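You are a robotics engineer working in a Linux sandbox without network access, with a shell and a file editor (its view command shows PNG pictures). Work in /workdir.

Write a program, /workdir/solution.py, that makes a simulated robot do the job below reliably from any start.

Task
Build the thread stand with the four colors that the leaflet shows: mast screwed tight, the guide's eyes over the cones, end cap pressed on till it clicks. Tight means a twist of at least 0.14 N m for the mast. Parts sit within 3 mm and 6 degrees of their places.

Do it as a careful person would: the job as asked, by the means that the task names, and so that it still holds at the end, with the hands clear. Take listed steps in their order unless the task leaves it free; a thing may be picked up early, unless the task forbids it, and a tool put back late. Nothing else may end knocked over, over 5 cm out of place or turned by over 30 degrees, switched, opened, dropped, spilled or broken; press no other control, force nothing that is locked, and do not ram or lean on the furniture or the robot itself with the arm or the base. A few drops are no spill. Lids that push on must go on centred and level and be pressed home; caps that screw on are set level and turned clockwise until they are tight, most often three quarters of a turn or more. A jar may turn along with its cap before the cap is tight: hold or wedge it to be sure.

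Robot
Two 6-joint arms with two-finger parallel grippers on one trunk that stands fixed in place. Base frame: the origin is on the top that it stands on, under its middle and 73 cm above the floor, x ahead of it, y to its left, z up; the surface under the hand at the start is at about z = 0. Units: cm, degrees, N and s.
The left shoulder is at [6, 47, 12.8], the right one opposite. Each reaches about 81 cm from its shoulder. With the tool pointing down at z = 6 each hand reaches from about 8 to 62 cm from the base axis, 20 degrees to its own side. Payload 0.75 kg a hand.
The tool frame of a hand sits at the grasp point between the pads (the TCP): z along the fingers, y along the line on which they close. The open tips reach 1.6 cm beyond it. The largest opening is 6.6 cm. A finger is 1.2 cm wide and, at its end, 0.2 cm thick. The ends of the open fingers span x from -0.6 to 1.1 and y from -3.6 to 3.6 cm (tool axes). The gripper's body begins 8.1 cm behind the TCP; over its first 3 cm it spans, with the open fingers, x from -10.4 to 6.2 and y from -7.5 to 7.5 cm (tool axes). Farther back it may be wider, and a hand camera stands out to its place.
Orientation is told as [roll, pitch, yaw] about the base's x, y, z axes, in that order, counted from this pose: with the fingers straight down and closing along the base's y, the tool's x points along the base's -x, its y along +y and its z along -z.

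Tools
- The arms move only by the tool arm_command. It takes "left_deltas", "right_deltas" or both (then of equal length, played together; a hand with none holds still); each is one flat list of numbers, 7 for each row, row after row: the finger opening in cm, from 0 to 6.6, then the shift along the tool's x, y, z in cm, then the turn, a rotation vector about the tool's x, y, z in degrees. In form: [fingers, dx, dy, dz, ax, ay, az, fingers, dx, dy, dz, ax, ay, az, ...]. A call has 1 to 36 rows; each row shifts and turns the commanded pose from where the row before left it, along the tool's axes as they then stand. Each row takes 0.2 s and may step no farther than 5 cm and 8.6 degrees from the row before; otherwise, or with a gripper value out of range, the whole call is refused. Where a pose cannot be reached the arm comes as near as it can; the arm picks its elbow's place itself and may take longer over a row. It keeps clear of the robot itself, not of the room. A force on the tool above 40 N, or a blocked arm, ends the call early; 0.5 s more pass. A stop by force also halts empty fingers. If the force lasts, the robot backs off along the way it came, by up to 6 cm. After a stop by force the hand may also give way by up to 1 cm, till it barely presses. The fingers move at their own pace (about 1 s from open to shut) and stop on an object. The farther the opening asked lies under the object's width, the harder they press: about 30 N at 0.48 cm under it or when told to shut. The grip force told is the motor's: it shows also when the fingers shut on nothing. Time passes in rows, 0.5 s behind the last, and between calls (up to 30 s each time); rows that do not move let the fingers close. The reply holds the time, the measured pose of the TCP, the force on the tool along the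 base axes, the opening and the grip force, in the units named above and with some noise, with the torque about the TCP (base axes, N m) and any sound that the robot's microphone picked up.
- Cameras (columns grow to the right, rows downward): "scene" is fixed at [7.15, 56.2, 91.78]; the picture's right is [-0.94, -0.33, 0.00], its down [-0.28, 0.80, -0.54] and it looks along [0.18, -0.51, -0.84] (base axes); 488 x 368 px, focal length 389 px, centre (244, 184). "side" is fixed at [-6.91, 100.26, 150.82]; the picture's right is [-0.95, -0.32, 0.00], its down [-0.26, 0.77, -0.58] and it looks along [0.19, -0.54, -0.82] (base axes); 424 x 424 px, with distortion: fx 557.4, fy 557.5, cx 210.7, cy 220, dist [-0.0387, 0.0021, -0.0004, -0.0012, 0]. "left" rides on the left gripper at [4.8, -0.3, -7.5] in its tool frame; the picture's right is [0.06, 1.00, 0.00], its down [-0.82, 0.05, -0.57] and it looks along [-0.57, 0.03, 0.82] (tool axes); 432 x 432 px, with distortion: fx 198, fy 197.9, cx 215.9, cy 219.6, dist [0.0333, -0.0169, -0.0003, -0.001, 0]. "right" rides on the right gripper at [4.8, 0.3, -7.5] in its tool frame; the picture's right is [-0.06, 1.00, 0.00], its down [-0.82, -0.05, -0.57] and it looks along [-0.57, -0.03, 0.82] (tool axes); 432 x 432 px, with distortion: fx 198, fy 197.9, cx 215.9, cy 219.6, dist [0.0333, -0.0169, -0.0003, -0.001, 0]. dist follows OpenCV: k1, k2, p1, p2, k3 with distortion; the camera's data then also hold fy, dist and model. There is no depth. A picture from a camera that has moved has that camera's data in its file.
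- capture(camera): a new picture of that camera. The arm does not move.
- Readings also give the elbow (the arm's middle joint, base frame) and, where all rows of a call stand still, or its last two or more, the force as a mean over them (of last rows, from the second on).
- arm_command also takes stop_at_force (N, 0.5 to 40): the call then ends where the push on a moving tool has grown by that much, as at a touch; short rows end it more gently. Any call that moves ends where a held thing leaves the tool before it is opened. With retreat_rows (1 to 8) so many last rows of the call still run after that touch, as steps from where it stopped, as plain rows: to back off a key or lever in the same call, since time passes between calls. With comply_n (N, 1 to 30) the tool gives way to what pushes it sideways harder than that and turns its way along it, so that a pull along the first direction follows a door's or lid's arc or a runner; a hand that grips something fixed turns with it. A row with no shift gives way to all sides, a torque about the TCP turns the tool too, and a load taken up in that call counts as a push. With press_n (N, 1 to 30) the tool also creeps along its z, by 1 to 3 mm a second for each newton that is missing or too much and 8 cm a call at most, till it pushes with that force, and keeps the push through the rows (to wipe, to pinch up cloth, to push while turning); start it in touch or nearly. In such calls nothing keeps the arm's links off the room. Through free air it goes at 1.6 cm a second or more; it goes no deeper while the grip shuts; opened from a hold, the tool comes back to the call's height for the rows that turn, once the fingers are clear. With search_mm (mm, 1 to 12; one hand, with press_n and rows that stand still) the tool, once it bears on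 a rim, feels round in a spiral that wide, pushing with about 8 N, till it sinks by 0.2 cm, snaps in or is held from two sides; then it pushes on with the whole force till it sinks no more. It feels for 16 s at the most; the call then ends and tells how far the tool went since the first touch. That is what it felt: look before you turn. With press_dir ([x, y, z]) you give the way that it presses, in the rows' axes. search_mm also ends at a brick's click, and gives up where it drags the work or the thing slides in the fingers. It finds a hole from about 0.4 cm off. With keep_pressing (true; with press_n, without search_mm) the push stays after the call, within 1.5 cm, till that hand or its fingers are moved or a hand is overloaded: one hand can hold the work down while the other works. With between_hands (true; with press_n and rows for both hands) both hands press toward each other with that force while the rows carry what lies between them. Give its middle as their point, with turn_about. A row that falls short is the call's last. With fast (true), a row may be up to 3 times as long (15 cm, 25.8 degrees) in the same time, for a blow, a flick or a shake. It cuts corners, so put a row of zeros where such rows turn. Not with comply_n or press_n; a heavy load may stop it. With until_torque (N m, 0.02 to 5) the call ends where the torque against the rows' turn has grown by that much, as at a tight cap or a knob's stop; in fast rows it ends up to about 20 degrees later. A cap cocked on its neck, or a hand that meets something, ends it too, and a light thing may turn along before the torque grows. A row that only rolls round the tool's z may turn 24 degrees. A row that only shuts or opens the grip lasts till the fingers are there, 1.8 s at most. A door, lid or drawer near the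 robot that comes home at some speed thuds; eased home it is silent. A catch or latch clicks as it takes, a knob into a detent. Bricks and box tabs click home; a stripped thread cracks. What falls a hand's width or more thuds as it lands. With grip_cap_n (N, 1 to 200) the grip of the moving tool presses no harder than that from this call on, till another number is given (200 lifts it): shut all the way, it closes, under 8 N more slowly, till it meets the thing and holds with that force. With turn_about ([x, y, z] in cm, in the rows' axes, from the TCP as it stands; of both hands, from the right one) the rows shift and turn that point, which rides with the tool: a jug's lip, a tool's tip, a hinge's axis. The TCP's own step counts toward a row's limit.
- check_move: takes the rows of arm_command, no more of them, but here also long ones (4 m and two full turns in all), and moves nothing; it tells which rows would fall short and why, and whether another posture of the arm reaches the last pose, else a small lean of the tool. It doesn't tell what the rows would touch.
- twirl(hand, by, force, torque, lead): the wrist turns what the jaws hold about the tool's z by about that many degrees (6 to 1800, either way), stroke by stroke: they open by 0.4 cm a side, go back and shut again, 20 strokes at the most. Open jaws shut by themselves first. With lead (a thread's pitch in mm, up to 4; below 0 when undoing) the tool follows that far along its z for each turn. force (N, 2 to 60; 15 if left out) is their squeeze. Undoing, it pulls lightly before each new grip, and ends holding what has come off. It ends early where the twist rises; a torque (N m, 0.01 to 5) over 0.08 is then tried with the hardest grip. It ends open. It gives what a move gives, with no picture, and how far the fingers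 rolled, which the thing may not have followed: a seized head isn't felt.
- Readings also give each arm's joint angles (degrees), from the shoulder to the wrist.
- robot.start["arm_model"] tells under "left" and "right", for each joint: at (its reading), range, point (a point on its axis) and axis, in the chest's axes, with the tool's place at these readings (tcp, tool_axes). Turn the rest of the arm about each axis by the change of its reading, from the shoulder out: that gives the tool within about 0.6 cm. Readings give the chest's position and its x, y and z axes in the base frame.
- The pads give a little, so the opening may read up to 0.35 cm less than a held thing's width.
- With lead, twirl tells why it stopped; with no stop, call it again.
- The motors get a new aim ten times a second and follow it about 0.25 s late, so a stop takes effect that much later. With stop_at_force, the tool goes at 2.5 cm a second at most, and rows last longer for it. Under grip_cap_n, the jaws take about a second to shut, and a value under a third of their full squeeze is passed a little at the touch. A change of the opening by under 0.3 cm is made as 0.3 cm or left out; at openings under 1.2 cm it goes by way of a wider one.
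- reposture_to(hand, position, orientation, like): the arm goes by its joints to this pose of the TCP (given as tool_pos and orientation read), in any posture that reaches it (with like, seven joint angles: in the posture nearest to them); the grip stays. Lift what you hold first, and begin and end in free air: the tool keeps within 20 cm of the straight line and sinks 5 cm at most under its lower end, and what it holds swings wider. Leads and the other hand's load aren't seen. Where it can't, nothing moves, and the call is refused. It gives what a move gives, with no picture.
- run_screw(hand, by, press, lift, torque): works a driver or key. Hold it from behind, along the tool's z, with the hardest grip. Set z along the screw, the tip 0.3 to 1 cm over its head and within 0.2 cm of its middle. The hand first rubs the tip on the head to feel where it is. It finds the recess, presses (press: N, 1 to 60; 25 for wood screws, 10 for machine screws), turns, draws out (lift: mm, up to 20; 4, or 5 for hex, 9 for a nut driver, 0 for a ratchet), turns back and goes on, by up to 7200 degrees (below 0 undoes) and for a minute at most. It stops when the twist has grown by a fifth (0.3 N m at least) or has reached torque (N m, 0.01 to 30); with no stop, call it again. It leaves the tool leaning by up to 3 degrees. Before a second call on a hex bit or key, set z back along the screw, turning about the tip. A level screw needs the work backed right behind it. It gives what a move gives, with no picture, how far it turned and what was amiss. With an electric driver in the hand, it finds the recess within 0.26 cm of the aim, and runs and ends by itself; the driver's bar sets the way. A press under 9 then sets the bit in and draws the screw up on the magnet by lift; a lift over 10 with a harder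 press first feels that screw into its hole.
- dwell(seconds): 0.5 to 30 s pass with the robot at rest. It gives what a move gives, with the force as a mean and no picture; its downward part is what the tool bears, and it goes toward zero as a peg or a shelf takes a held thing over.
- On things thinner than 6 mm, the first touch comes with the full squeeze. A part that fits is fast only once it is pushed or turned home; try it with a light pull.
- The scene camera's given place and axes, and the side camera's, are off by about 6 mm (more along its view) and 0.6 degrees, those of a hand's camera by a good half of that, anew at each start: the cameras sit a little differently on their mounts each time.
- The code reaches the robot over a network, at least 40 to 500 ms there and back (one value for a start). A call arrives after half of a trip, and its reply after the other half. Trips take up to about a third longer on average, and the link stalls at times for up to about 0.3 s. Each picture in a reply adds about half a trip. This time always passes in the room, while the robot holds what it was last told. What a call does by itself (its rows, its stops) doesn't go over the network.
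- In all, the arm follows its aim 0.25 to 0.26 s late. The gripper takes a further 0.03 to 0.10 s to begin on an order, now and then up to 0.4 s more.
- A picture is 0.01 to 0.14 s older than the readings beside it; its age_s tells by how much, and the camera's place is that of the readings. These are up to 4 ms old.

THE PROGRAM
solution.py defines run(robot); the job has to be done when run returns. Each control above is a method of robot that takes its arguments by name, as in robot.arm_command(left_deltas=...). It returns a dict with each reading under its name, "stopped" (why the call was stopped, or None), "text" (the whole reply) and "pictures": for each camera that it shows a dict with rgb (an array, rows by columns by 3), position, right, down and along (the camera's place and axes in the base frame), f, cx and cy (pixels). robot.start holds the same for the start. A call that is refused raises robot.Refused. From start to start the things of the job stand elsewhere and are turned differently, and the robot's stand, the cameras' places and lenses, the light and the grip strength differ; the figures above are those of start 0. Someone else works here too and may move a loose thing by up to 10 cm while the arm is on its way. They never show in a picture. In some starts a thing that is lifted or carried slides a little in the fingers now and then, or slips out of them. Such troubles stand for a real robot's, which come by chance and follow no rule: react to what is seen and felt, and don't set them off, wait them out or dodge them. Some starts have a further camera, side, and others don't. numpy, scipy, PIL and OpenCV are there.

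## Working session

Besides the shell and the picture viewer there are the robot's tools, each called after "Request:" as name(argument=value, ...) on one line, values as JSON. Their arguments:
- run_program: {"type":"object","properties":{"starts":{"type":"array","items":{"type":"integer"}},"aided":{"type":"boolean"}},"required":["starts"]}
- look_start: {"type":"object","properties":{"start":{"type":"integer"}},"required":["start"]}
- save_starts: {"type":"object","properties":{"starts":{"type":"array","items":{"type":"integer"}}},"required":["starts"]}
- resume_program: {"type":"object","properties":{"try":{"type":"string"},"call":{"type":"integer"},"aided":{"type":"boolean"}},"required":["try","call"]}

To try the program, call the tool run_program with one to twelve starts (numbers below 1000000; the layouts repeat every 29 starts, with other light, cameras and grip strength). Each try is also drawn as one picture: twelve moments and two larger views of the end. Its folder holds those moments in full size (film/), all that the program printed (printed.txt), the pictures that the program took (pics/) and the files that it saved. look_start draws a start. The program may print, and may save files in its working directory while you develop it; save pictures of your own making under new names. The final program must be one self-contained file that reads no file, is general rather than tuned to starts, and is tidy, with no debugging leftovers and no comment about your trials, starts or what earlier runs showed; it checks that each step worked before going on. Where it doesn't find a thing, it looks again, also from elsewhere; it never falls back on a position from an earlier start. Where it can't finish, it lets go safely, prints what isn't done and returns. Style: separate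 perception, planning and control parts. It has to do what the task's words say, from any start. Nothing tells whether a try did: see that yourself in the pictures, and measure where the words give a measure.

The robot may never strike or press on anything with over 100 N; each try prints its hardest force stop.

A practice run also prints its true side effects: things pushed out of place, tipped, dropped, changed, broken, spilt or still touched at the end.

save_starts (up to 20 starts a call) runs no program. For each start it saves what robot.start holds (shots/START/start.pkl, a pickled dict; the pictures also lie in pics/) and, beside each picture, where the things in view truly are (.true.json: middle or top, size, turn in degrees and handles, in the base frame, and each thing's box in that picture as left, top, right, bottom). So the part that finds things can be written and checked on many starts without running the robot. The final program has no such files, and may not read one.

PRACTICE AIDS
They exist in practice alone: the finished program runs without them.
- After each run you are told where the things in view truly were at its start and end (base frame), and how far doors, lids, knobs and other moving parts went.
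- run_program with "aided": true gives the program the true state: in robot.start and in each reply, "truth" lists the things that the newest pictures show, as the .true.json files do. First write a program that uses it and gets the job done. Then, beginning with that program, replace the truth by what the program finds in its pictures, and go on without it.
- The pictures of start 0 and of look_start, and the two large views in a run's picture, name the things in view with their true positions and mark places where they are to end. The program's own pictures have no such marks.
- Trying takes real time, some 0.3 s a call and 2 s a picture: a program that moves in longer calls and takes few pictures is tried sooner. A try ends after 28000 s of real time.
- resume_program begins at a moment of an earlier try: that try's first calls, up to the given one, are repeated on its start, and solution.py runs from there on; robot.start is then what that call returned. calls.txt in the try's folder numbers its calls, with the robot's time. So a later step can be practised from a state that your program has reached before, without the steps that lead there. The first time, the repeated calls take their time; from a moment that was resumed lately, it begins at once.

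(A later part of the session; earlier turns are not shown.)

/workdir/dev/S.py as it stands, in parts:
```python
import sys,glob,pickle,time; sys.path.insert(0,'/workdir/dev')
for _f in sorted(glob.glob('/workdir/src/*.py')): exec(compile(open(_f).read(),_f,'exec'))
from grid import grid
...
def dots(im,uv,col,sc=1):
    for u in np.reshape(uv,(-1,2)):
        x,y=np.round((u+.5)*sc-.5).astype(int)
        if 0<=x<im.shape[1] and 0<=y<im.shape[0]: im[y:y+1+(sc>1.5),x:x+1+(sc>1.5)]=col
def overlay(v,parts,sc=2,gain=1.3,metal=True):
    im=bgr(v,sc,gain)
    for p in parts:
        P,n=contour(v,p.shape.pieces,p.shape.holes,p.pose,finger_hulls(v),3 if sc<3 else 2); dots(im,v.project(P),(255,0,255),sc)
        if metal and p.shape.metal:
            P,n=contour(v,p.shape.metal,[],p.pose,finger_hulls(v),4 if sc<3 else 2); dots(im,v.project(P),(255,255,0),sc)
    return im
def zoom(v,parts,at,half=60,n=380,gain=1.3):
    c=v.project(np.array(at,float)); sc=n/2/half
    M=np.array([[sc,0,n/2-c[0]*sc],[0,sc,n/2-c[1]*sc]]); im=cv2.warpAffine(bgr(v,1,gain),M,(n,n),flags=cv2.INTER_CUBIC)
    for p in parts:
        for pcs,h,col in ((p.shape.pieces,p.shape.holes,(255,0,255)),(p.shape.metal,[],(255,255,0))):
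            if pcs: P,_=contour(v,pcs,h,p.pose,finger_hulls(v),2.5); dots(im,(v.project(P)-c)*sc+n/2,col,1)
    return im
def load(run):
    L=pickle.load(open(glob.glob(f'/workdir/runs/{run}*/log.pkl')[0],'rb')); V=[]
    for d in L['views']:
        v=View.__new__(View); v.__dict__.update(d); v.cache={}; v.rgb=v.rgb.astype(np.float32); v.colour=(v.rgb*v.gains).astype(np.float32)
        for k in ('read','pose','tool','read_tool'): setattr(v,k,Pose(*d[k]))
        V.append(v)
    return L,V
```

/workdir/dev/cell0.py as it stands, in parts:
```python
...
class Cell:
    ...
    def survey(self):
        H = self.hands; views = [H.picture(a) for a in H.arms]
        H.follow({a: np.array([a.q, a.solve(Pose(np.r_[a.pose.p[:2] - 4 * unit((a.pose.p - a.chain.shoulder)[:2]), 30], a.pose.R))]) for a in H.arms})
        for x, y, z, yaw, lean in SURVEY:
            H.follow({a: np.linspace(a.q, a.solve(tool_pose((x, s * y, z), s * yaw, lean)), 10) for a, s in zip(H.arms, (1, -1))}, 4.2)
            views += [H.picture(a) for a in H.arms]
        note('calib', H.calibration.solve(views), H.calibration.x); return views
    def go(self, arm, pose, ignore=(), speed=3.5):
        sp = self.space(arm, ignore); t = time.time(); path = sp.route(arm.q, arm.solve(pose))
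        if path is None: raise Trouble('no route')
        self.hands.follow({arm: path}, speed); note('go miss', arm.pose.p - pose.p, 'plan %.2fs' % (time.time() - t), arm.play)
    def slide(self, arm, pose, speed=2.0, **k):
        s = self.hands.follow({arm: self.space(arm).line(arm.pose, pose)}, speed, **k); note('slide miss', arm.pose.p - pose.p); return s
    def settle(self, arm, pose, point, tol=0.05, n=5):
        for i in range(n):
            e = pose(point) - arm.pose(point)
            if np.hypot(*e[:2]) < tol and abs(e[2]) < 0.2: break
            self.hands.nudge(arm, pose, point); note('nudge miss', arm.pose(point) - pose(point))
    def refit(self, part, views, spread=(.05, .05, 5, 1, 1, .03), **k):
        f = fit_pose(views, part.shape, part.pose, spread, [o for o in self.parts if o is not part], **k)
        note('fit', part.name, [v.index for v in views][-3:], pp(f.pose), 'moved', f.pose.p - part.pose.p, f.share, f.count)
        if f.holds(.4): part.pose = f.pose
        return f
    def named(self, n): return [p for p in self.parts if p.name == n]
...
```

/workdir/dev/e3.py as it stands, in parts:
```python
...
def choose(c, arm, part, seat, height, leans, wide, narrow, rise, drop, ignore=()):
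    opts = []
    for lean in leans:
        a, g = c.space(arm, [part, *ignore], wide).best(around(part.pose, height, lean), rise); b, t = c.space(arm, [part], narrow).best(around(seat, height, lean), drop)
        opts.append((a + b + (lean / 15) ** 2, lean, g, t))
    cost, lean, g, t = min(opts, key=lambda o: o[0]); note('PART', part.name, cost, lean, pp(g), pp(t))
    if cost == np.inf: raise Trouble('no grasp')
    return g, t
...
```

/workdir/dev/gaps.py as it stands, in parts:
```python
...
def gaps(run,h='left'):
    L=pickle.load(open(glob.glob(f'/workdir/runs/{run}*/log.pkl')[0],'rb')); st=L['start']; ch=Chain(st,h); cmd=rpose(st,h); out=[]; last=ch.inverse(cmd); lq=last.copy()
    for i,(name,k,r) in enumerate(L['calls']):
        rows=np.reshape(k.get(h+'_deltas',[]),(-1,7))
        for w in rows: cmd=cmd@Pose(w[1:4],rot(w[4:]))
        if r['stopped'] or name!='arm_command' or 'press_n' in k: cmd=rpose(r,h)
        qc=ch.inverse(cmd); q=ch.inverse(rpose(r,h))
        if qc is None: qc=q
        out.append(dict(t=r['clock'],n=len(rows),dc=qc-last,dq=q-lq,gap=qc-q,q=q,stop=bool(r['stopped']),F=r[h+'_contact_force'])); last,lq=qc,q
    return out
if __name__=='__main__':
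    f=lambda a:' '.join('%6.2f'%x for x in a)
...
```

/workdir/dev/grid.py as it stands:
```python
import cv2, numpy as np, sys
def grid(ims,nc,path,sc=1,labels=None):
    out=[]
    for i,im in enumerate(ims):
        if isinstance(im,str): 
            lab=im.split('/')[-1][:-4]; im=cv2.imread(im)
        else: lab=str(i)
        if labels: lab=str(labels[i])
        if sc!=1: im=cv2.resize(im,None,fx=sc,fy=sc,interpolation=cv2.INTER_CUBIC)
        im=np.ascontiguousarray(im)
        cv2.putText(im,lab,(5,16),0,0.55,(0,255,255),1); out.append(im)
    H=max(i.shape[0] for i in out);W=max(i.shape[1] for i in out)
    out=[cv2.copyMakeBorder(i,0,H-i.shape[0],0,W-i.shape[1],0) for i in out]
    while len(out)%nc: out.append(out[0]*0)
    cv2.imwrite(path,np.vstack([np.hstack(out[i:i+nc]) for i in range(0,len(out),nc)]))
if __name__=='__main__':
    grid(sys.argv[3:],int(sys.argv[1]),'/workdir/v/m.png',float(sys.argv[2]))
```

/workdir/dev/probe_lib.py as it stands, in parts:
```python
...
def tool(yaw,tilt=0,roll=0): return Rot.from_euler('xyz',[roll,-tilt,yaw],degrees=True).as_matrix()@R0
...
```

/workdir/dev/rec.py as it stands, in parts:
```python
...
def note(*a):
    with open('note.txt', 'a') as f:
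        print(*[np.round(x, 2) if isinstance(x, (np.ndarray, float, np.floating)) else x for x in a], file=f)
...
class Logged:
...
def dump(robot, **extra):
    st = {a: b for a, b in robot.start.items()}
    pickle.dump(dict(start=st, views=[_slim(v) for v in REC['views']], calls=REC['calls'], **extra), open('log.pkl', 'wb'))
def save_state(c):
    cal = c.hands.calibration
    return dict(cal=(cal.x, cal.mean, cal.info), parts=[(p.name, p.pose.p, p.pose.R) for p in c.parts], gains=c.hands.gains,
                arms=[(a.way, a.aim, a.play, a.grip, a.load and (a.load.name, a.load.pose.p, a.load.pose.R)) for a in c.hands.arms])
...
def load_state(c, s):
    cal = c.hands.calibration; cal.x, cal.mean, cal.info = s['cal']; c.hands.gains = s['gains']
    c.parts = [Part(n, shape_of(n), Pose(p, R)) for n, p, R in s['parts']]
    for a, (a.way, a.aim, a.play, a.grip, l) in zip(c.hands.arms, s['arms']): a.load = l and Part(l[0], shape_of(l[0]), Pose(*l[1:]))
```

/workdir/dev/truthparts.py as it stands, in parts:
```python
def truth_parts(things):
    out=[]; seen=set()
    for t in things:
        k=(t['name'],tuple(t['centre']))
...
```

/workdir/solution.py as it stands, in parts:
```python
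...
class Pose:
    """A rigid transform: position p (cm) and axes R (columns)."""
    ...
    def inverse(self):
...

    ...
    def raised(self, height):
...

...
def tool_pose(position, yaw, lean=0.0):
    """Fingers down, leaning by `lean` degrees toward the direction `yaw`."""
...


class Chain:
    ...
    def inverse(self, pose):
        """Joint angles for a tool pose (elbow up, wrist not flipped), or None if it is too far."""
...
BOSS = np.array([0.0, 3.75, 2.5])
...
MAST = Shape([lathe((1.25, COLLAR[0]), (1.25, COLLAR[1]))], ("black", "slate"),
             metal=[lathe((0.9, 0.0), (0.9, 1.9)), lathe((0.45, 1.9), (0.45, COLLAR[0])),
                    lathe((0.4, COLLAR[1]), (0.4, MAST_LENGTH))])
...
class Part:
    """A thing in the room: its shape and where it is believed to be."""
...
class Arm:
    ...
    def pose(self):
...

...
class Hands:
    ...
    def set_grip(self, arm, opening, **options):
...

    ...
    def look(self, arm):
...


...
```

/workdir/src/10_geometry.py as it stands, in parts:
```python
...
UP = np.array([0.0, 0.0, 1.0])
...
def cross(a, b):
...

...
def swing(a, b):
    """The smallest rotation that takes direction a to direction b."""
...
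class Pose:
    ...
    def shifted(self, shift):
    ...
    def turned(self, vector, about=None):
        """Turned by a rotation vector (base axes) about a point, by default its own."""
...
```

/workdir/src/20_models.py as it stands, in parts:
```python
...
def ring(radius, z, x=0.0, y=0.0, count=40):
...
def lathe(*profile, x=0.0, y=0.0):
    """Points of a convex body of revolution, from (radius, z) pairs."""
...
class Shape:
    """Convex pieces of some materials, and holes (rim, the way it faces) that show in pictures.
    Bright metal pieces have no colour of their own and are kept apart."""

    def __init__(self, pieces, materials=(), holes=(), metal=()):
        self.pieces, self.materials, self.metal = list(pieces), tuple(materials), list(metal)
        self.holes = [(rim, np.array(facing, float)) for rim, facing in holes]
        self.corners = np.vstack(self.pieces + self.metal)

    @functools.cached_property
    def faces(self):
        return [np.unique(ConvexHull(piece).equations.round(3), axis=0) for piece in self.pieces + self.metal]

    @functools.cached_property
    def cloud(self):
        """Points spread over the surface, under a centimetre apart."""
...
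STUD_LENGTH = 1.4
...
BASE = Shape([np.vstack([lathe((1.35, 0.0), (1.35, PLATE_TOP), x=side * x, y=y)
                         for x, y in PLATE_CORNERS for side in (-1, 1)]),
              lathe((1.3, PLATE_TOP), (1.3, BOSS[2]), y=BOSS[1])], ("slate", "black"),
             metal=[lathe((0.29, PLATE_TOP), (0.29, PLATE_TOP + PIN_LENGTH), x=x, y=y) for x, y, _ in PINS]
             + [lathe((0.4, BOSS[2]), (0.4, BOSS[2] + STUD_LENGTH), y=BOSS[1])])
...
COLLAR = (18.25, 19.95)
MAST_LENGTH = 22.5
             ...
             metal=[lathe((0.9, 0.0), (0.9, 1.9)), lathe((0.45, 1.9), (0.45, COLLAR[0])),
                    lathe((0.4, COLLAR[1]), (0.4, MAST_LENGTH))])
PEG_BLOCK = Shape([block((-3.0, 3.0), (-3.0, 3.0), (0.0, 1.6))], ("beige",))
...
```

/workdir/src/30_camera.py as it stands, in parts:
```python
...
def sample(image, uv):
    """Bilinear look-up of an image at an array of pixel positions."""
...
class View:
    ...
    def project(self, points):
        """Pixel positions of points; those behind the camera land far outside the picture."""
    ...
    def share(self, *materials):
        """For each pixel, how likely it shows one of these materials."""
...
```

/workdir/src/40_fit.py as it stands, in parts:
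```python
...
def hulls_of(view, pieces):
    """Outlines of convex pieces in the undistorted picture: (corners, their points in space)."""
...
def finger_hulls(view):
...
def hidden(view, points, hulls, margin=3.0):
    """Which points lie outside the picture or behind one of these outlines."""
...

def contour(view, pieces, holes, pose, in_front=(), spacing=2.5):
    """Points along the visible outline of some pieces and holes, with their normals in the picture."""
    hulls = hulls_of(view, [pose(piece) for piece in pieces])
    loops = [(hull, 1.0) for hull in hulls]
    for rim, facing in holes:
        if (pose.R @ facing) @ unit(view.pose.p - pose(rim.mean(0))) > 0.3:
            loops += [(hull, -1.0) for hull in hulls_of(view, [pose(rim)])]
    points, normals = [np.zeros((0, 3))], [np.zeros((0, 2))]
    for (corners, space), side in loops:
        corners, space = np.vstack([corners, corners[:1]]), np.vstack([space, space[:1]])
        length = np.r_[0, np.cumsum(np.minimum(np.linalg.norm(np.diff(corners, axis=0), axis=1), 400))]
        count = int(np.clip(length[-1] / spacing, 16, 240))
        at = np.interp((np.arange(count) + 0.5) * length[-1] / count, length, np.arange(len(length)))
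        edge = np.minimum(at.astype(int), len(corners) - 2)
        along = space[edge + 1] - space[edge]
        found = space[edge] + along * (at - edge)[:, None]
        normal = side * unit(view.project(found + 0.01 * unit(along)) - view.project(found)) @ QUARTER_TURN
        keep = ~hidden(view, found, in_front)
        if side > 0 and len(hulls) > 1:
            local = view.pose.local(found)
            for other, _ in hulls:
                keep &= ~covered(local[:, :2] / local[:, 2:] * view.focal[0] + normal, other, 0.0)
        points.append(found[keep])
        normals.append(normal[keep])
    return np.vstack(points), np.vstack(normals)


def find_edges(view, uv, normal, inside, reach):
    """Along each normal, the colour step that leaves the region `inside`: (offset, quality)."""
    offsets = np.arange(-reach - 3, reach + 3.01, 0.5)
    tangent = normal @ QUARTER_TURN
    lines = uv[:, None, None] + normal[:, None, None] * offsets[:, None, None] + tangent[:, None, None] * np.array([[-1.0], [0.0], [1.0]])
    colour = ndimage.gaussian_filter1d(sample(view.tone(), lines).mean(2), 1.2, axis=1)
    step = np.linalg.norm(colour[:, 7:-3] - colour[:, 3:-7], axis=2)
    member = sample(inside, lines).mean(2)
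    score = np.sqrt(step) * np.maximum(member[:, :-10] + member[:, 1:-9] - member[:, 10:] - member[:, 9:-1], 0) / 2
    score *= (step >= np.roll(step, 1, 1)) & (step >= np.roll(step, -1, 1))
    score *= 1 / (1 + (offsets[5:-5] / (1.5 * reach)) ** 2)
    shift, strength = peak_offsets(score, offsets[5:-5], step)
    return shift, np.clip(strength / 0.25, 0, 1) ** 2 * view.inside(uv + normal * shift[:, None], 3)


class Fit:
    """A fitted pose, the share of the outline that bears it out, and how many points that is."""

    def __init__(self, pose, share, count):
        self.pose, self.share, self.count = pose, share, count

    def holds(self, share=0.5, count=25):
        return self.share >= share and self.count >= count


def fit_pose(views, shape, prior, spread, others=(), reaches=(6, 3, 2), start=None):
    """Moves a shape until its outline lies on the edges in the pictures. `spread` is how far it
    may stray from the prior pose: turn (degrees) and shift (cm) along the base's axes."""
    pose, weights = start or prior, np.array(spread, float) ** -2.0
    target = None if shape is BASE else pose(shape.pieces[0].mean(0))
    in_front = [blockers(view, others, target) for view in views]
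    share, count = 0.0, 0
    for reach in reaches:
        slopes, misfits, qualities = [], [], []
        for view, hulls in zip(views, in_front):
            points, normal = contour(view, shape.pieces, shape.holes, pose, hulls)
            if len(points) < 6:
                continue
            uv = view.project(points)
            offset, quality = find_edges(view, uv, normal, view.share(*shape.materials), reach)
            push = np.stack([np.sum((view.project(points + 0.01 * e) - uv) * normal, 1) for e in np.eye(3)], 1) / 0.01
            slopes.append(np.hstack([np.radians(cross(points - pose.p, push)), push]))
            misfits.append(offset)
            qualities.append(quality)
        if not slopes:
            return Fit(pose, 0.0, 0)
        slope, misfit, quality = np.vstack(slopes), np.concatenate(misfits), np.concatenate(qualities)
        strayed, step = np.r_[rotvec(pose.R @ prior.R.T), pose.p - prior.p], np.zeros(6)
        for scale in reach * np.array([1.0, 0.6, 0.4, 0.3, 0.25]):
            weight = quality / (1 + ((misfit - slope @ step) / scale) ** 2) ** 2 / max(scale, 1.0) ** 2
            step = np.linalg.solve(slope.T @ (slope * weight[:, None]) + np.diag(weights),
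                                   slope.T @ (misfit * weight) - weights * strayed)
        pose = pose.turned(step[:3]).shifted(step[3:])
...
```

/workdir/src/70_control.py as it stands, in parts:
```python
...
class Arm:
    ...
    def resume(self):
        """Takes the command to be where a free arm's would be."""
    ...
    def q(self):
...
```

```bash
cd /workdir; cat > dev/build.py <<'E'
import glob,sys,pickle,base64
def text(extra=(),pre=''):
    t='\n\n'.join(open(f).read().rstrip('\n')+'\n' for f in sorted(glob.glob('/workdir/src/*.py'))+list(extra)).replace('\n\n\n\n','\n\n\n')
    return t+pre
if __name__=='__main__':
    a=sys.argv[1:]; pre=''
    if a and a[0]=='--state':
        run,name=a[1].split(':'); a=a[2:]
        L=pickle.load(open(glob.glob(f'/workdir/runs/{run}*/log.pkl')[0],'rb')); n,s=L['marks'][name]
        pre='\nimport base64\nRESUME=(%d,%r,pickle.loads(base64.b64decode(%r)))\n'%(n,name,base64.b64encode(pickle.dumps(s)).decode()); print('resume call',n, list(L['marks']))
    open('/workdir/solution.py','w').write(text(a,pre))
E
cat >> dev/rec.py <<'E'
RESUME = None
MARKS = {}
def mark(c, name): MARKS[name] = pickle.loads(pickle.dumps((c.hands.robot.n, save_state(c)))); note('MARK', name, c.hands.robot.n)
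def tr(robot, *names):
    for t in robot.truth or []:
        if t['name'] in names: note('   truth', {k: v for k, v in t.items() if k not in ('box', 'size')})
E
sed -i "s/calls=REC\['calls'\], \*\*extra)/calls=REC['calls'], marks=MARKS, **extra)/" dev/rec.py
sed -n '/^def holder/q;p' dev/e3.py > dev/ecommon.py
cat > dev/e4.py <<'E'
def run(robot):
    robot = Logged(robot); c = Cell(robot); H = c.hands; L, R = H.arms
    try:
        views = c.survey(); c.parts = truth_parts(robot.start['truth'])
        for p in c.parts: c.refit(p, views, (.05, .05, 5, 1, 1, .03))
        base, = c.named('base'); mast, = c.named('mast'); seat = base.pose @ Pose(BOSS)
        c.go(R, tool_pose(seat.p + [0, -17, 9], 85, 20)); mark(c, 'surveyed')
        g, t = choose(c, L, mast, seat, 19.6, (0,), 5.0, 3.4, 4.5, 3.0)
        hold = mast.pose.inverse() @ g
        L.grip = 5.0; c.go(L, g.raised(5)); c.refit(mast, [H.look(L)], (.05, .05, .01, 1, 1, .03)); g = mast.pose @ hold
        c.slide(L, g.raised(.5)); c.settle(L, g, np.zeros(3), .05); H.look(L); H.set_grip(L, 0)
        L.load = Part('mast', MAST, L.pose.inverse() @ mast.pose); c.parts.remove(mast); H.look(L); tr(robot, 'mast')
        c.slide(L, L.pose.raised(3.5), .7); H.look(L); tr(robot, 'mast', 'peg block')
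        c.go(L, t.raised(3.0), speed=2.5); v = H.look(L); w = H.look(R); tr(robot, 'mast', 'cone stand base'); c.refit(base, [v, w])
        note('foot', L.pose(L.load.pose.p), 'seat', base.pose(BOSS)); mark(c, 'hover')
    except Exception: print(traceback.format_exc()[-900:])
    note('CALLS', robot.n); dump(robot)
E
python3 dev/build.py dev/rec.py dev/truthparts.py dev/cell0.py dev/ecommon.py dev/e4.py
```

```text
(no output)
```

Request:
run_program(starts=[9], aided=true)

```text
start 9: the program ran to its end; ended at 55 s after 41 calls; force stops 0; side effects: cs mast is still touched; picture: runs/011_start9/film.png
truly, at the start (base frame, cm): cone stand base middle [29.8, 7.0, 4.8], turned -90.0 degrees; cone holder middle [26.0, 29.0, 3.0], turned -90.0 degrees; cone holder middle [26.0, 37.8, 3.0], turned -90.0 degrees; cone holder middle [35.3, 27.0, 3.0], turned 11.0 degrees; cone holder middle [43.0, 51.4, 3.0], turned -91.0 degrees; blue thread cone middle [33.3, -25.0, 6.1], turned -2.0 degrees; white thread cone middle [47.4, -17.2, 6.1], turned 55.0 degrees; black thread cone middle [44.3, -25.6, 6.1], turned -172.0 degrees; beige thread cone middle [35.0, -14.5, 6.1], turned -90.0 degrees; thread guide middle [43.2, 7.0, 1.6], turned -90.0 degrees; mast middle [27.0, 46.8, 13.8], turned -90.0 degrees; end cap middle [40.0, 43.1, 1.9], turned -10.0 degrees; green work board middle [34.5, 7.0, 0.5], turned -90.0 degrees; leaflet middle [59.9, 22.9, 13.3], turned -88.0 degrees; red thread cone middle [26.0, -23.5, 6.1], turned -90.0 degrees; peg block middle [27.0, 46.8, 2.5], turned -90.0 degrees
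truly, at the end (base frame, cm): cone stand base middle [29.8, 7.0, 4.8], turned -90.0 degrees; cone holder middle [26.0, 29.0, 3.0], turned -90.0 degrees; cone holder middle [26.0, 37.8, 3.0], turned -90.0 degrees; cone holder middle [35.3, 27.0, 3.0], turned 11.0 degrees; cone holder middle [43.0, 51.4, 3.0], turned -91.0 degrees; blue thread cone middle [33.3, -25.0, 6.1], turned -2.0 degrees; white thread cone middle [47.4, -17.2, 6.1], turned 55.0 degrees; black thread cone middle [44.3, -25.6, 6.1], turned -172.0 degrees; beige thread cone middle [35.0, -14.5, 6.1], turned -90.0 degrees; thread guide middle [43.2, 7.0, 1.6], turned -90.0 degrees; mast middle [33.1, 6.9, 17.4], turned -152.0 degrees; end cap middle [40.0, 43.1, 1.9], turned -10.0 degrees; red thread cone middle [26.0, -23.5, 6.1], turned -90.0 degrees; green work board middle [34.5, 7.0, 0.5], turned -90.0 degrees; leaflet middle [59.9, 22.9, 13.3], turned -88.0 degrees
```

```bash
cd /workdir; grep -n -A40 "PART mast" runs/011_start9/note.txt | cut -c1-200; tail -4 runs/011_start9/calls.txt | cut -c1-150; cat > dev/t15.py <<'E'
from S import *
L,V=load('011'); n,s=L['marks']['hover']
P={n:Pose(p,R) for n,p,R in s['parts']}; base=Part('b',BASE,P['base']); l=s['arms'][0][4]
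mast=Part('m',MAST,V[-2].tool@Pose(*l[1:]))
foot=mast.pose.p
ims=[overlay(V[-2],[],1),zoom(V[-2],[],foot,35,432),zoom(V[-2],[mast,base],foot,35,432),overlay(V[-1],[],1),zoom(V[-1],[],foot,50,432),zoom(V[-1],[mast,base],foot,50,432)]
cv2.imwrite('v/m.png',np.vstack([np.hstack(ims[:3]),np.hstack(ims[3:])]))
E
python3 dev/t15.py
```

```text
28:PART mast 0.87 0 p[27.88 46.45 22.11] t180.0/-164 y-179.6 p[33.98  6.54 23.01] t180.0/94 y119.3
29-  #26 38.4s   l n13 [26.93, 46.77, 27.27] [-0.6, 1.9, -5.3] F[5.1, 0.7, 3.9] T[-0.04, 0.02, -0.01] g4.99/0 
30-go miss [-0.05 -0.08  0.2 ] plan 1.99s [0.16 0.56 0.41 0.16 0.18 0.17]
31-fit mast [16] p[27.92 46.44  2.51] t0.0/19 y0.4 moved [ 0.04 -0.01  0.  ] 0.87 45
32-  #28 40.5s   l n5 [27.11, 47.02, 22.54] [-0.4, 2.1, -4.9] F[0.8, -0.9, 3.1] T[0.03, 0.13, -0.04] g4.99/0 
33-slide miss [ 0.1   0.18 -0.05]
34-  #29 41.6s   l n2 [27.08, 46.74, 22.08] [-1.0, 2.6, -5.1] F[0.3, -0.3, 2.9] T[0.01, 0.1, -0.02] g4.99/0 
35-nudge miss [ 0.06 -0.1  -0.02]
36-  #30 42.5s   l n1 [26.93, 46.86, 22.14] [-0.4, 2.2, -5.1] F[4.6, 0.1, 2.0] T[-0.07, 0.07, -0.04] g4.99/0 
37-nudge miss [-0.08  0.02  0.05]
38-  #31 43.4s   l n1 [26.88, 46.81, 22.16] [-0.5, 1.7, -4.7] F[3.4, 0.1, 2.0] T[0.07, 0.18, -0.02] g4.99/0 
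39-nudge miss [-0.13 -0.03  0.08]
40-  #32 44.3s   l n1 [27.13, 46.75, 21.83] [-0.7, 2.0, -4.7] F[-0.6, 0.4, 1.7] T[-0.03, 0.07, 0.02] g4.99/0 
41-nudge miss [ 0.12 -0.09 -0.26]
42-  #33 45.2s   l n1 [27.0, 46.94, 22.11] [-0.6, 2.6, -4.5] F[-3.8, 0.5, -2.7] T[-0.04, -0.15, 0.02] g4.99/0 
43-nudge miss [-0.01  0.1   0.02]
44-  #35 47.2s   l n2 [27.03, 46.96, 22.15] [-0.5, 2.6, -4.5] F[-2.3, 0.0, -0.2] T[0.04, -0.11, -0.03] g2.47/33 
45-   truth {'name': 'mast', 'centre': [27.0, 46.9, 13.8], 'yaw': -90.0, 'tilt': 1, 'foot_top_z': [2.5, 25.0]}
46-  #37 49.6s   l n7 [27.04, 47.08, 25.58] [-0.6, 2.7, -4.6] F[-3.5, -0.6, -4.5] T[-0.01, -0.15, -0.03] g2.47/33 
47-slide miss [ 0.01  0.12 -0.07]
48-   truth {'name': 'mast', 'centre': [27.0, 47.0, 17.2], 'yaw': -90.0, 'tilt': 1, 'foot_top_z': [5.9, 28.5]}
49-   truth {'name': 'peg block', 'centre': [27.0, 46.8, 2.5], 'yaw': -90.0, 'tilt': 0, 'foot_top_z': [0.9, 4.1]}
50-  #39 54.8s   l n21 [33.53, 7.6, 25.71] [-1.2, 2.8, -66.5] F[-7.2, 10.4, -6.5] T[0.13, 0.12, 0.0] g2.47/33 
51-go miss [-0.45 -0.15 -0.27] plan 5.92s [0.14 0.56 0.41 0.16 0.16 0.18]
52-   truth {'name': 'cone stand base', 'centre': [29.8, 7.0, 4.8], 'yaw': -90.0, 'tilt': 0, 'foot_top_z': [0.9, 8.7]}
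53-   truth {'name': 'mast', 'centre': [33.1, 6.9, 17.4], 'yaw': -152.0, 'tilt': 1, 'foot_top_z': [6.1, 28.7]}
54-fit base [20, 21] p[30.16  6.78  0.92] t0.0/-59 y-90.9 moved [-0.07  0.19  0.01] 0.81 245
55-foot [33.28  6.33  6.12] seat [33.91  6.72  3.42]
56-MARK hover 41
57-CALLS 41
38 49.8 s capture
39 54.8 s arm_command
40 55.0 s capture
41 55.2 s capture
```

View /workdir/v/m.png

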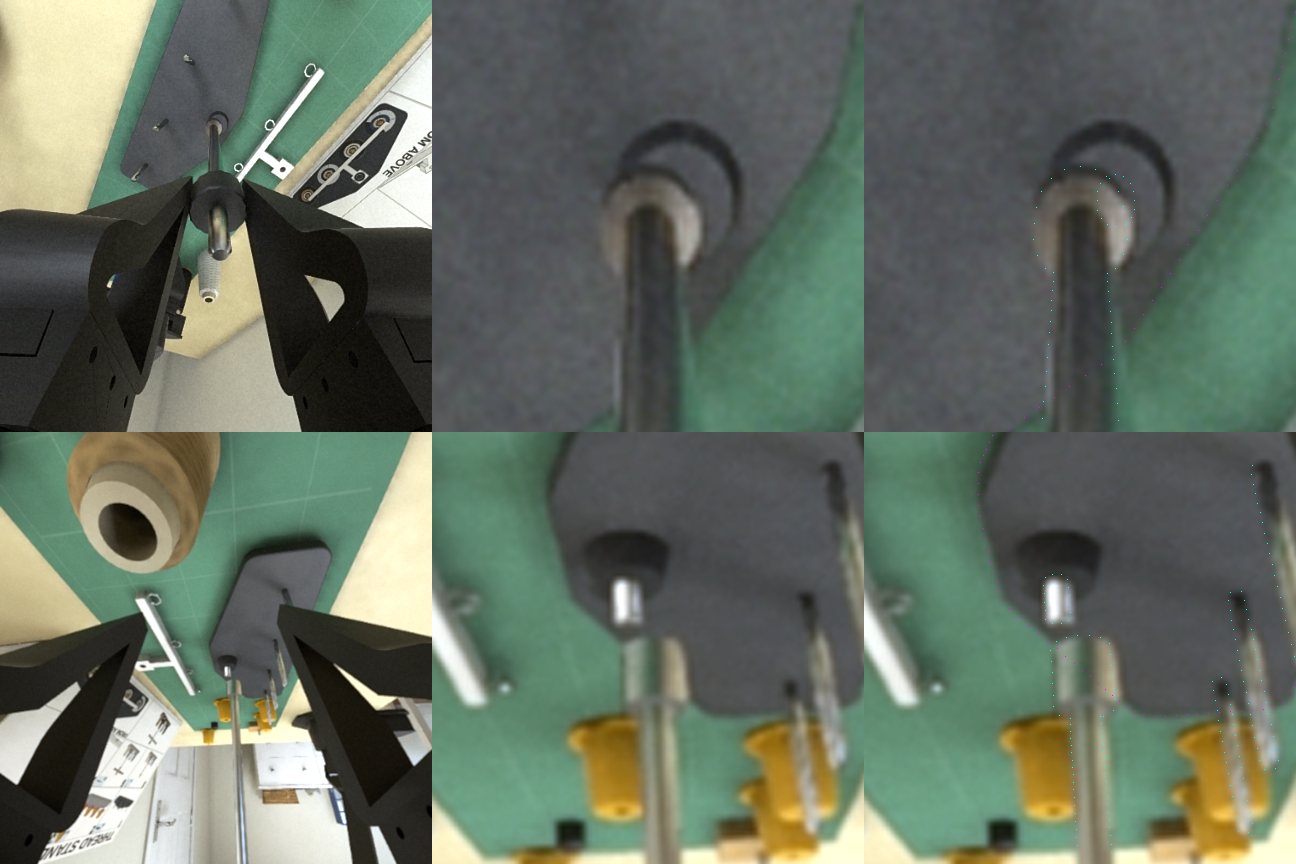

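```bash
cd /workdir; python3 - <<'E'
import re
p='src/20_models.py'; s=open(p).read()
s=s.replace('''    Bright metal pieces have no colour of their own and are kept apart."""

    def __init__(self, pieces, materials=(), holes=(), metal=()):
        self.pieces, self.materials, self.metal = list(pieces), tuple(materials), list(metal)
        self.holes = [(rim, np.array(facing, float)) for rim, facing in holes]
''','''    Bright metal has no colour of its own: its pieces and its telling rims are kept apart."""

    def __init__(self, pieces, materials=(), holes=(), metal=(), rims=()):
        self.pieces, self.materials, self.metal = list(pieces), tuple(materials), list(metal)
        self.holes, self.rims = list(holes), list(rims)
''')
s=s.replace('''lathe((0.4, COLLAR[1]), (0.4, MAST_LENGTH))])''','''lathe((0.4, COLLAR[1]), (0.4, MAST_LENGTH))], rims=[(ring(0.9, 1.9), UP)])''')
open(p,'w').write(s)
p='src/40_fit.py'; s=open(p).read()
s=s.replace('''    """Along each normal, the colour step that leaves the region `inside`: (offset, quality)."""''','''    """Along each normal, the colour step that leaves the region `inside`, if one is given: (offset, quality)."""''')
s=s.replace('''    member = sample(inside, lines).mean(2)
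    score = np.sqrt(step) * np.maximum(member[:, :-10] + member[:, 1:-9] - member[:, 10:] - member[:, 9:-1], 0) / 2
''','''    score = np.sqrt(step) * 0.5
    if inside is not None:
        member = sample(inside, lines).mean(2)
        score *= np.maximum(member[:, :-10] + member[:, 1:-9] - member[:, 10:] - member[:, 9:-1], 0)
''')
s=s.replace('''        for view, hulls in zip(views, in_front):
            points, normal = contour(view, shape.pieces, shape.holes, pose, hulls)
            if len(points) < 6:
                continue
            uv = view.project(points)
            offset, quality = find_edges(view, uv, normal, view.share(*shape.materials), reach)
            push = np.stack([np.sum((view.project(points + 0.01 * e) - uv) * normal, 1) for e in np.eye(3)], 1) / 0.01
            slopes.append(np.hstack([np.radians(cross(points - pose.p, push)), push]))
            misfits.append(offset)
            qualities.append(quality)
''','''        for view, hulls in zip(views, in_front):
            for points, normal, inside in outlines(view, shape, pose, hulls):
                uv = view.project(points)
                offset, quality = find_edges(view, uv, normal, inside, reach)
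                push = np.stack([np.sum((view.project(points + 0.01 * e) - uv) * normal, 1) for e in np.eye(3)], 1) / 0.01
                slopes.append(np.hstack([np.radians(cross(points - pose.p, push)), push]))
                misfits.append(offset)
                qualities.append(quality)
''')
s=s.replace('''class Fit:''','''def outlines(view, shape, pose, in_front):
    """The edges that a shape should show: (points, normals, the region that they bound or None)."""
    found = [contour(view, shape.pieces, shape.holes, pose, in_front) + (view.share(*shape.materials),)]
    for rim, facing in shape.rims:
        over = [pose(piece) for piece in shape.pieces + shape.metal if (piece @ facing).min() > rim[0] @ facing - 0.01]
        found.append(contour(view, [], [(rim, facing)], pose, list(in_front) + hulls_of(view, over), 1.0, 1.0) + (None,))
    return [edges for edges in found if len(edges[0]) >= 6]


class Fit:''')
s=s.replace("def contour(view, pieces, holes, pose, in_front=(), spacing=2.5):","def contour(view, pieces, holes, pose, in_front=(), spacing=2.5, margin=3.0):")
s=s.replace("keep = ~hidden(view, found, in_front)","keep = ~hidden(view, found, in_front, margin)")
open(p,'w').write(s)
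E
cat > dev/t15.py <<'E'
from S import *
L,V=load('011'); n,s=L['marks']['hover']
P={n:Pose(p,R) for n,p,R in s['parts']}; base=Part('b',BASE,P['base']); l=s['arms'][0][4]
ims=[]
for v in V[-5:-1]:
    p0=v.tool@Pose(*l[1:])
    for d in ([0,0,0],[1,0,0],[0,-1.5,0]):
        G=Pose((0,0,19.2)); f=fit_pose([v],MAST,p0.turned(d,p0([0,0,19.6])),(3,3,.01,1,1,.3)); q=v.tool.inverse()@f.pose
        print(v.index,q.p,q([0,0,19.6]),f.share,f.count)
    m=Part('m',MAST,f.pose); im=zoom(v,[],f.pose([0,0,12]),80,432)
    c=v.project(f.pose([0,0,12])); 
    for pts,_,_ in outlines(v,MAST,f.pose,finger_hulls(v)): dots(im,(v.project(pts)-c)*432/160+216,(255,0,255))
    ims.append(im)
cv2.imwrite('v/m.png',np.hstack(ims[1:]))
E
python3 dev/t15.py
```

```text
17 [-0.06 -0.12 19.55] [ 0.   -0.1  -0.05] 0.8189655172413793 95
17 [-0.06 -0.12 19.55] [ 0.   -0.1  -0.05] 0.8189655172413793 95
17 [-0.06 -0.12 19.55] [ 0.   -0.1  -0.05] 0.8189655172413793 95
18 [-0.04 -0.19 19.58] [ 0.01  0.09 -0.01] 0.8860759493670886 70
18 [-0.04 -0.19 19.58] [ 0.01  0.09 -0.01] 0.8860759493670886 70
18 [-0.04 -0.19 19.58] [ 0.01  0.09 -0.02] 0.8860759493670886 70
19 [-0.06 -0.2  19.57] [ 0.02  0.06 -0.02] 0.9113924050632911 72
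19 [-0.06 -0.2  19.58] [ 0.02  0.06 -0.02] 0.8860759493670886 70
19 [-0.06 -0.2  19.57] [ 0.02  0.06 -0.02] 0.9113924050632911 72
20 [-0.   -0.15 19.56] [ 0.09  0.07 -0.04] 0.8227848101265823 65
20 [-0.   -0.15 19.56] [ 0.09  0.07 -0.04] 0.8227848101265823 65
20 [-0.35  0.26 19.56] [ 0.1   0.05 -0.03] 0.6075949367088608 48
```

View /workdir/v/m.png

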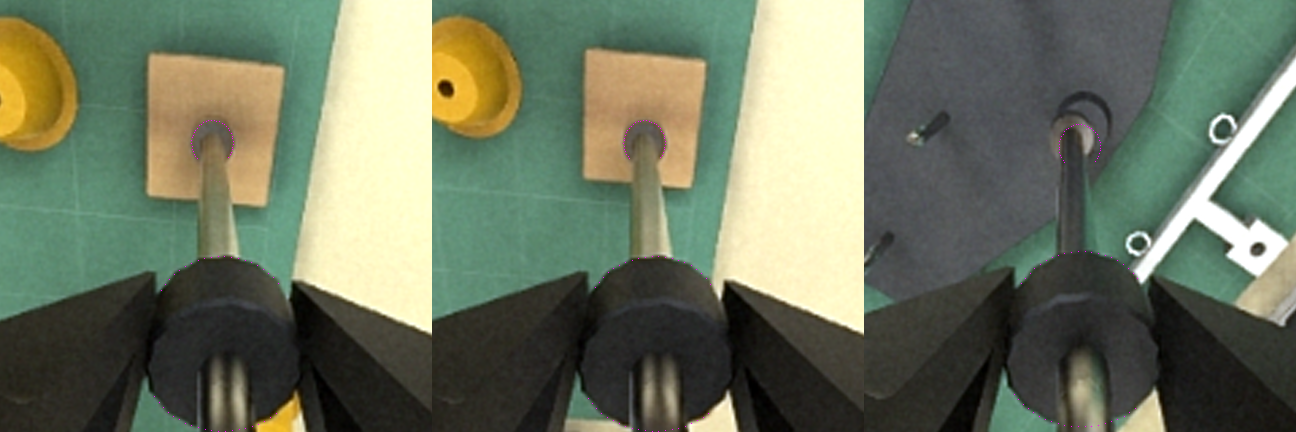

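```bash
cd /workdir; cat > dev/e5.py <<'E'
def begin(robot):
    robot = Logged(robot); c = Cell(robot); robot.n = RESUME[0]; load_state(c, RESUME[2]); return robot, c
def mast_aim(c, L):
    H = c.hands; base, = c.named('base'); v = H.look(L)
    f = fit_pose([v], MAST, v.tool @ L.load.pose, (3, 3, .01, 1, 1, .3)); L.load.pose = v.tool.inverse() @ f.pose
    note('mast in hand', L.load.pose.p, L.load.pose([0, 0, 19.6]), f.share)
    c.refit(base, [v]); seat = L.pose @ v.tool.inverse() @ base.pose @ Pose(BOSS); now = L.pose @ L.load.pose
    note('foot - seat', now.p - seat.p, 'tilt', now.tilt)
    return seat, Pose(seat.p, swing(now.axis, seat.axis) @ now.R) @ L.load.pose.inverse()
def run(robot):
    robot, c = begin(robot); H = c.hands; L, R = H.arms; H.note(robot.dwell(seconds=.5))
    try:
        pt = L.load.pose.p
        for off in [(.3, 0), (0, .2), (0, -.12), (0, 0)]:
            seat, t = mast_aim(c, L); t = t.shifted(np.r_[off, 0]); pt = L.load.pose.p
            c.settle(L, t.raised(STUD_LENGTH + .5), pt, .04); mast_aim(c, L)
            s = c.slide(L, t.raised(STUD_LENGTH - .9), .4, free=False); note('TRIAL', off, L.pose(pt) - seat.p, s, L.force); H.look(R); tr(robot, 'mast')
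            if off != (0, 0): c.slide(L, t.raised(STUD_LENGTH + 1.2), 1.0, free=False); L.resume()
        c.slide(L, t.raised(0), .4, free=False); note('down', L.pose(pt) - seat.p, L.force); H.look(R); tr(robot, 'mast'); mark(c, 'on')
        for i in range(3):
            r = H.note(robot.twirl(hand='left', by=360, force=15, torque=.2, lead=1.25)); note('after', L.pose(pt) - seat.p); H.look(R); tr(robot, 'mast', 'cone stand base')
            if 'twist' in r['text']: break
    except Exception: print(traceback.format_exc()[-900:])
    note('CALLS', robot.n); dump(robot)
E
python3 dev/build.py --state 011:hover dev/rec.py dev/truthparts.py dev/cell0.py dev/ecommon.py dev/e5.py
```

```text
resume call 41 ['surveyed', 'hover']
```

Request:
resume_program(try="011_start9", call=41, aided=true)

```text
start 9: the program ran to its end; ended at 121 s after 48 calls; force stops 0; side effects: none; picture: runs/012_start9/film.png
truly, at the start (base frame, cm): cone stand base middle [29.8, 7.0, 4.8], turned -90.0 degrees; cone holder middle [26.0, 29.0, 3.0], turned -90.0 degrees; cone holder middle [26.0, 37.8, 3.0], turned -90.0 degrees; cone holder middle [35.3, 27.0, 3.0], turned 11.0 degrees; cone holder middle [43.0, 51.4, 3.0], turned -91.0 degrees; blue thread cone middle [33.3, -25.0, 6.1], turned -2.0 degrees; white thread cone middle [47.4, -17.2, 6.1], turned 55.0 degrees; black thread cone middle [44.3, -25.6, 6.1], turned -172.0 degrees; beige thread cone middle [35.0, -14.5, 6.1], turned -90.0 degrees; thread guide middle [43.2, 7.0, 1.6], turned -90.0 degrees; mast middle [27.0, 46.8, 13.8], turned -90.0 degrees; end cap middle [40.0, 43.1, 1.9], turned -10.0 degrees; green work board middle [34.5, 7.0, 0.5], turned -90.0 degrees; leaflet middle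 [59.9, 22.9, 13.3], turned -88.0 degrees; red thread cone middle [26.0, -23.5, 6.1], turned -90.0 degrees; peg block middle [27.0, 46.8, 2.5], turned -90.0 degrees
truly, at the end (base frame, cm): cone stand base middle [29.8, 7.0, 4.8], turned -90.0 degrees; cone holder middle [26.0, 29.0, 3.0], turned -90.0 degrees; cone holder middle [26.0, 37.8, 3.0], turned -90.0 degrees; cone holder middle [35.3, 27.0, 3.0], turned 11.0 degrees; cone holder middle [43.0, 51.4, 3.0], turned -91.0 degrees; blue thread cone middle [33.3, -25.0, 6.1], turned -2.0 degrees; white thread cone middle [47.4, -17.2, 6.1], turned 55.0 degrees; black thread cone middle [44.3, -25.6, 6.1], turned -172.0 degrees; beige thread cone middle [35.0, -14.5, 6.1], turned -90.0 degrees; thread guide middle [43.2, 7.0, 1.6], turned -90.0 degrees; mast middle [45.8, 0.6, 2.3], turned 62.0 degrees; end cap middle [40.0, 43.1, 1.9], turned -10.0 degrees; red thread cone middle [26.0, -23.5, 6.1], turned -90.0 degrees; green work board middle [34.5, 7.0, 0.5], turned -90.0 degrees; leaflet middle [59.9, 22.9, 13.3], turned -88.0 degrees
```

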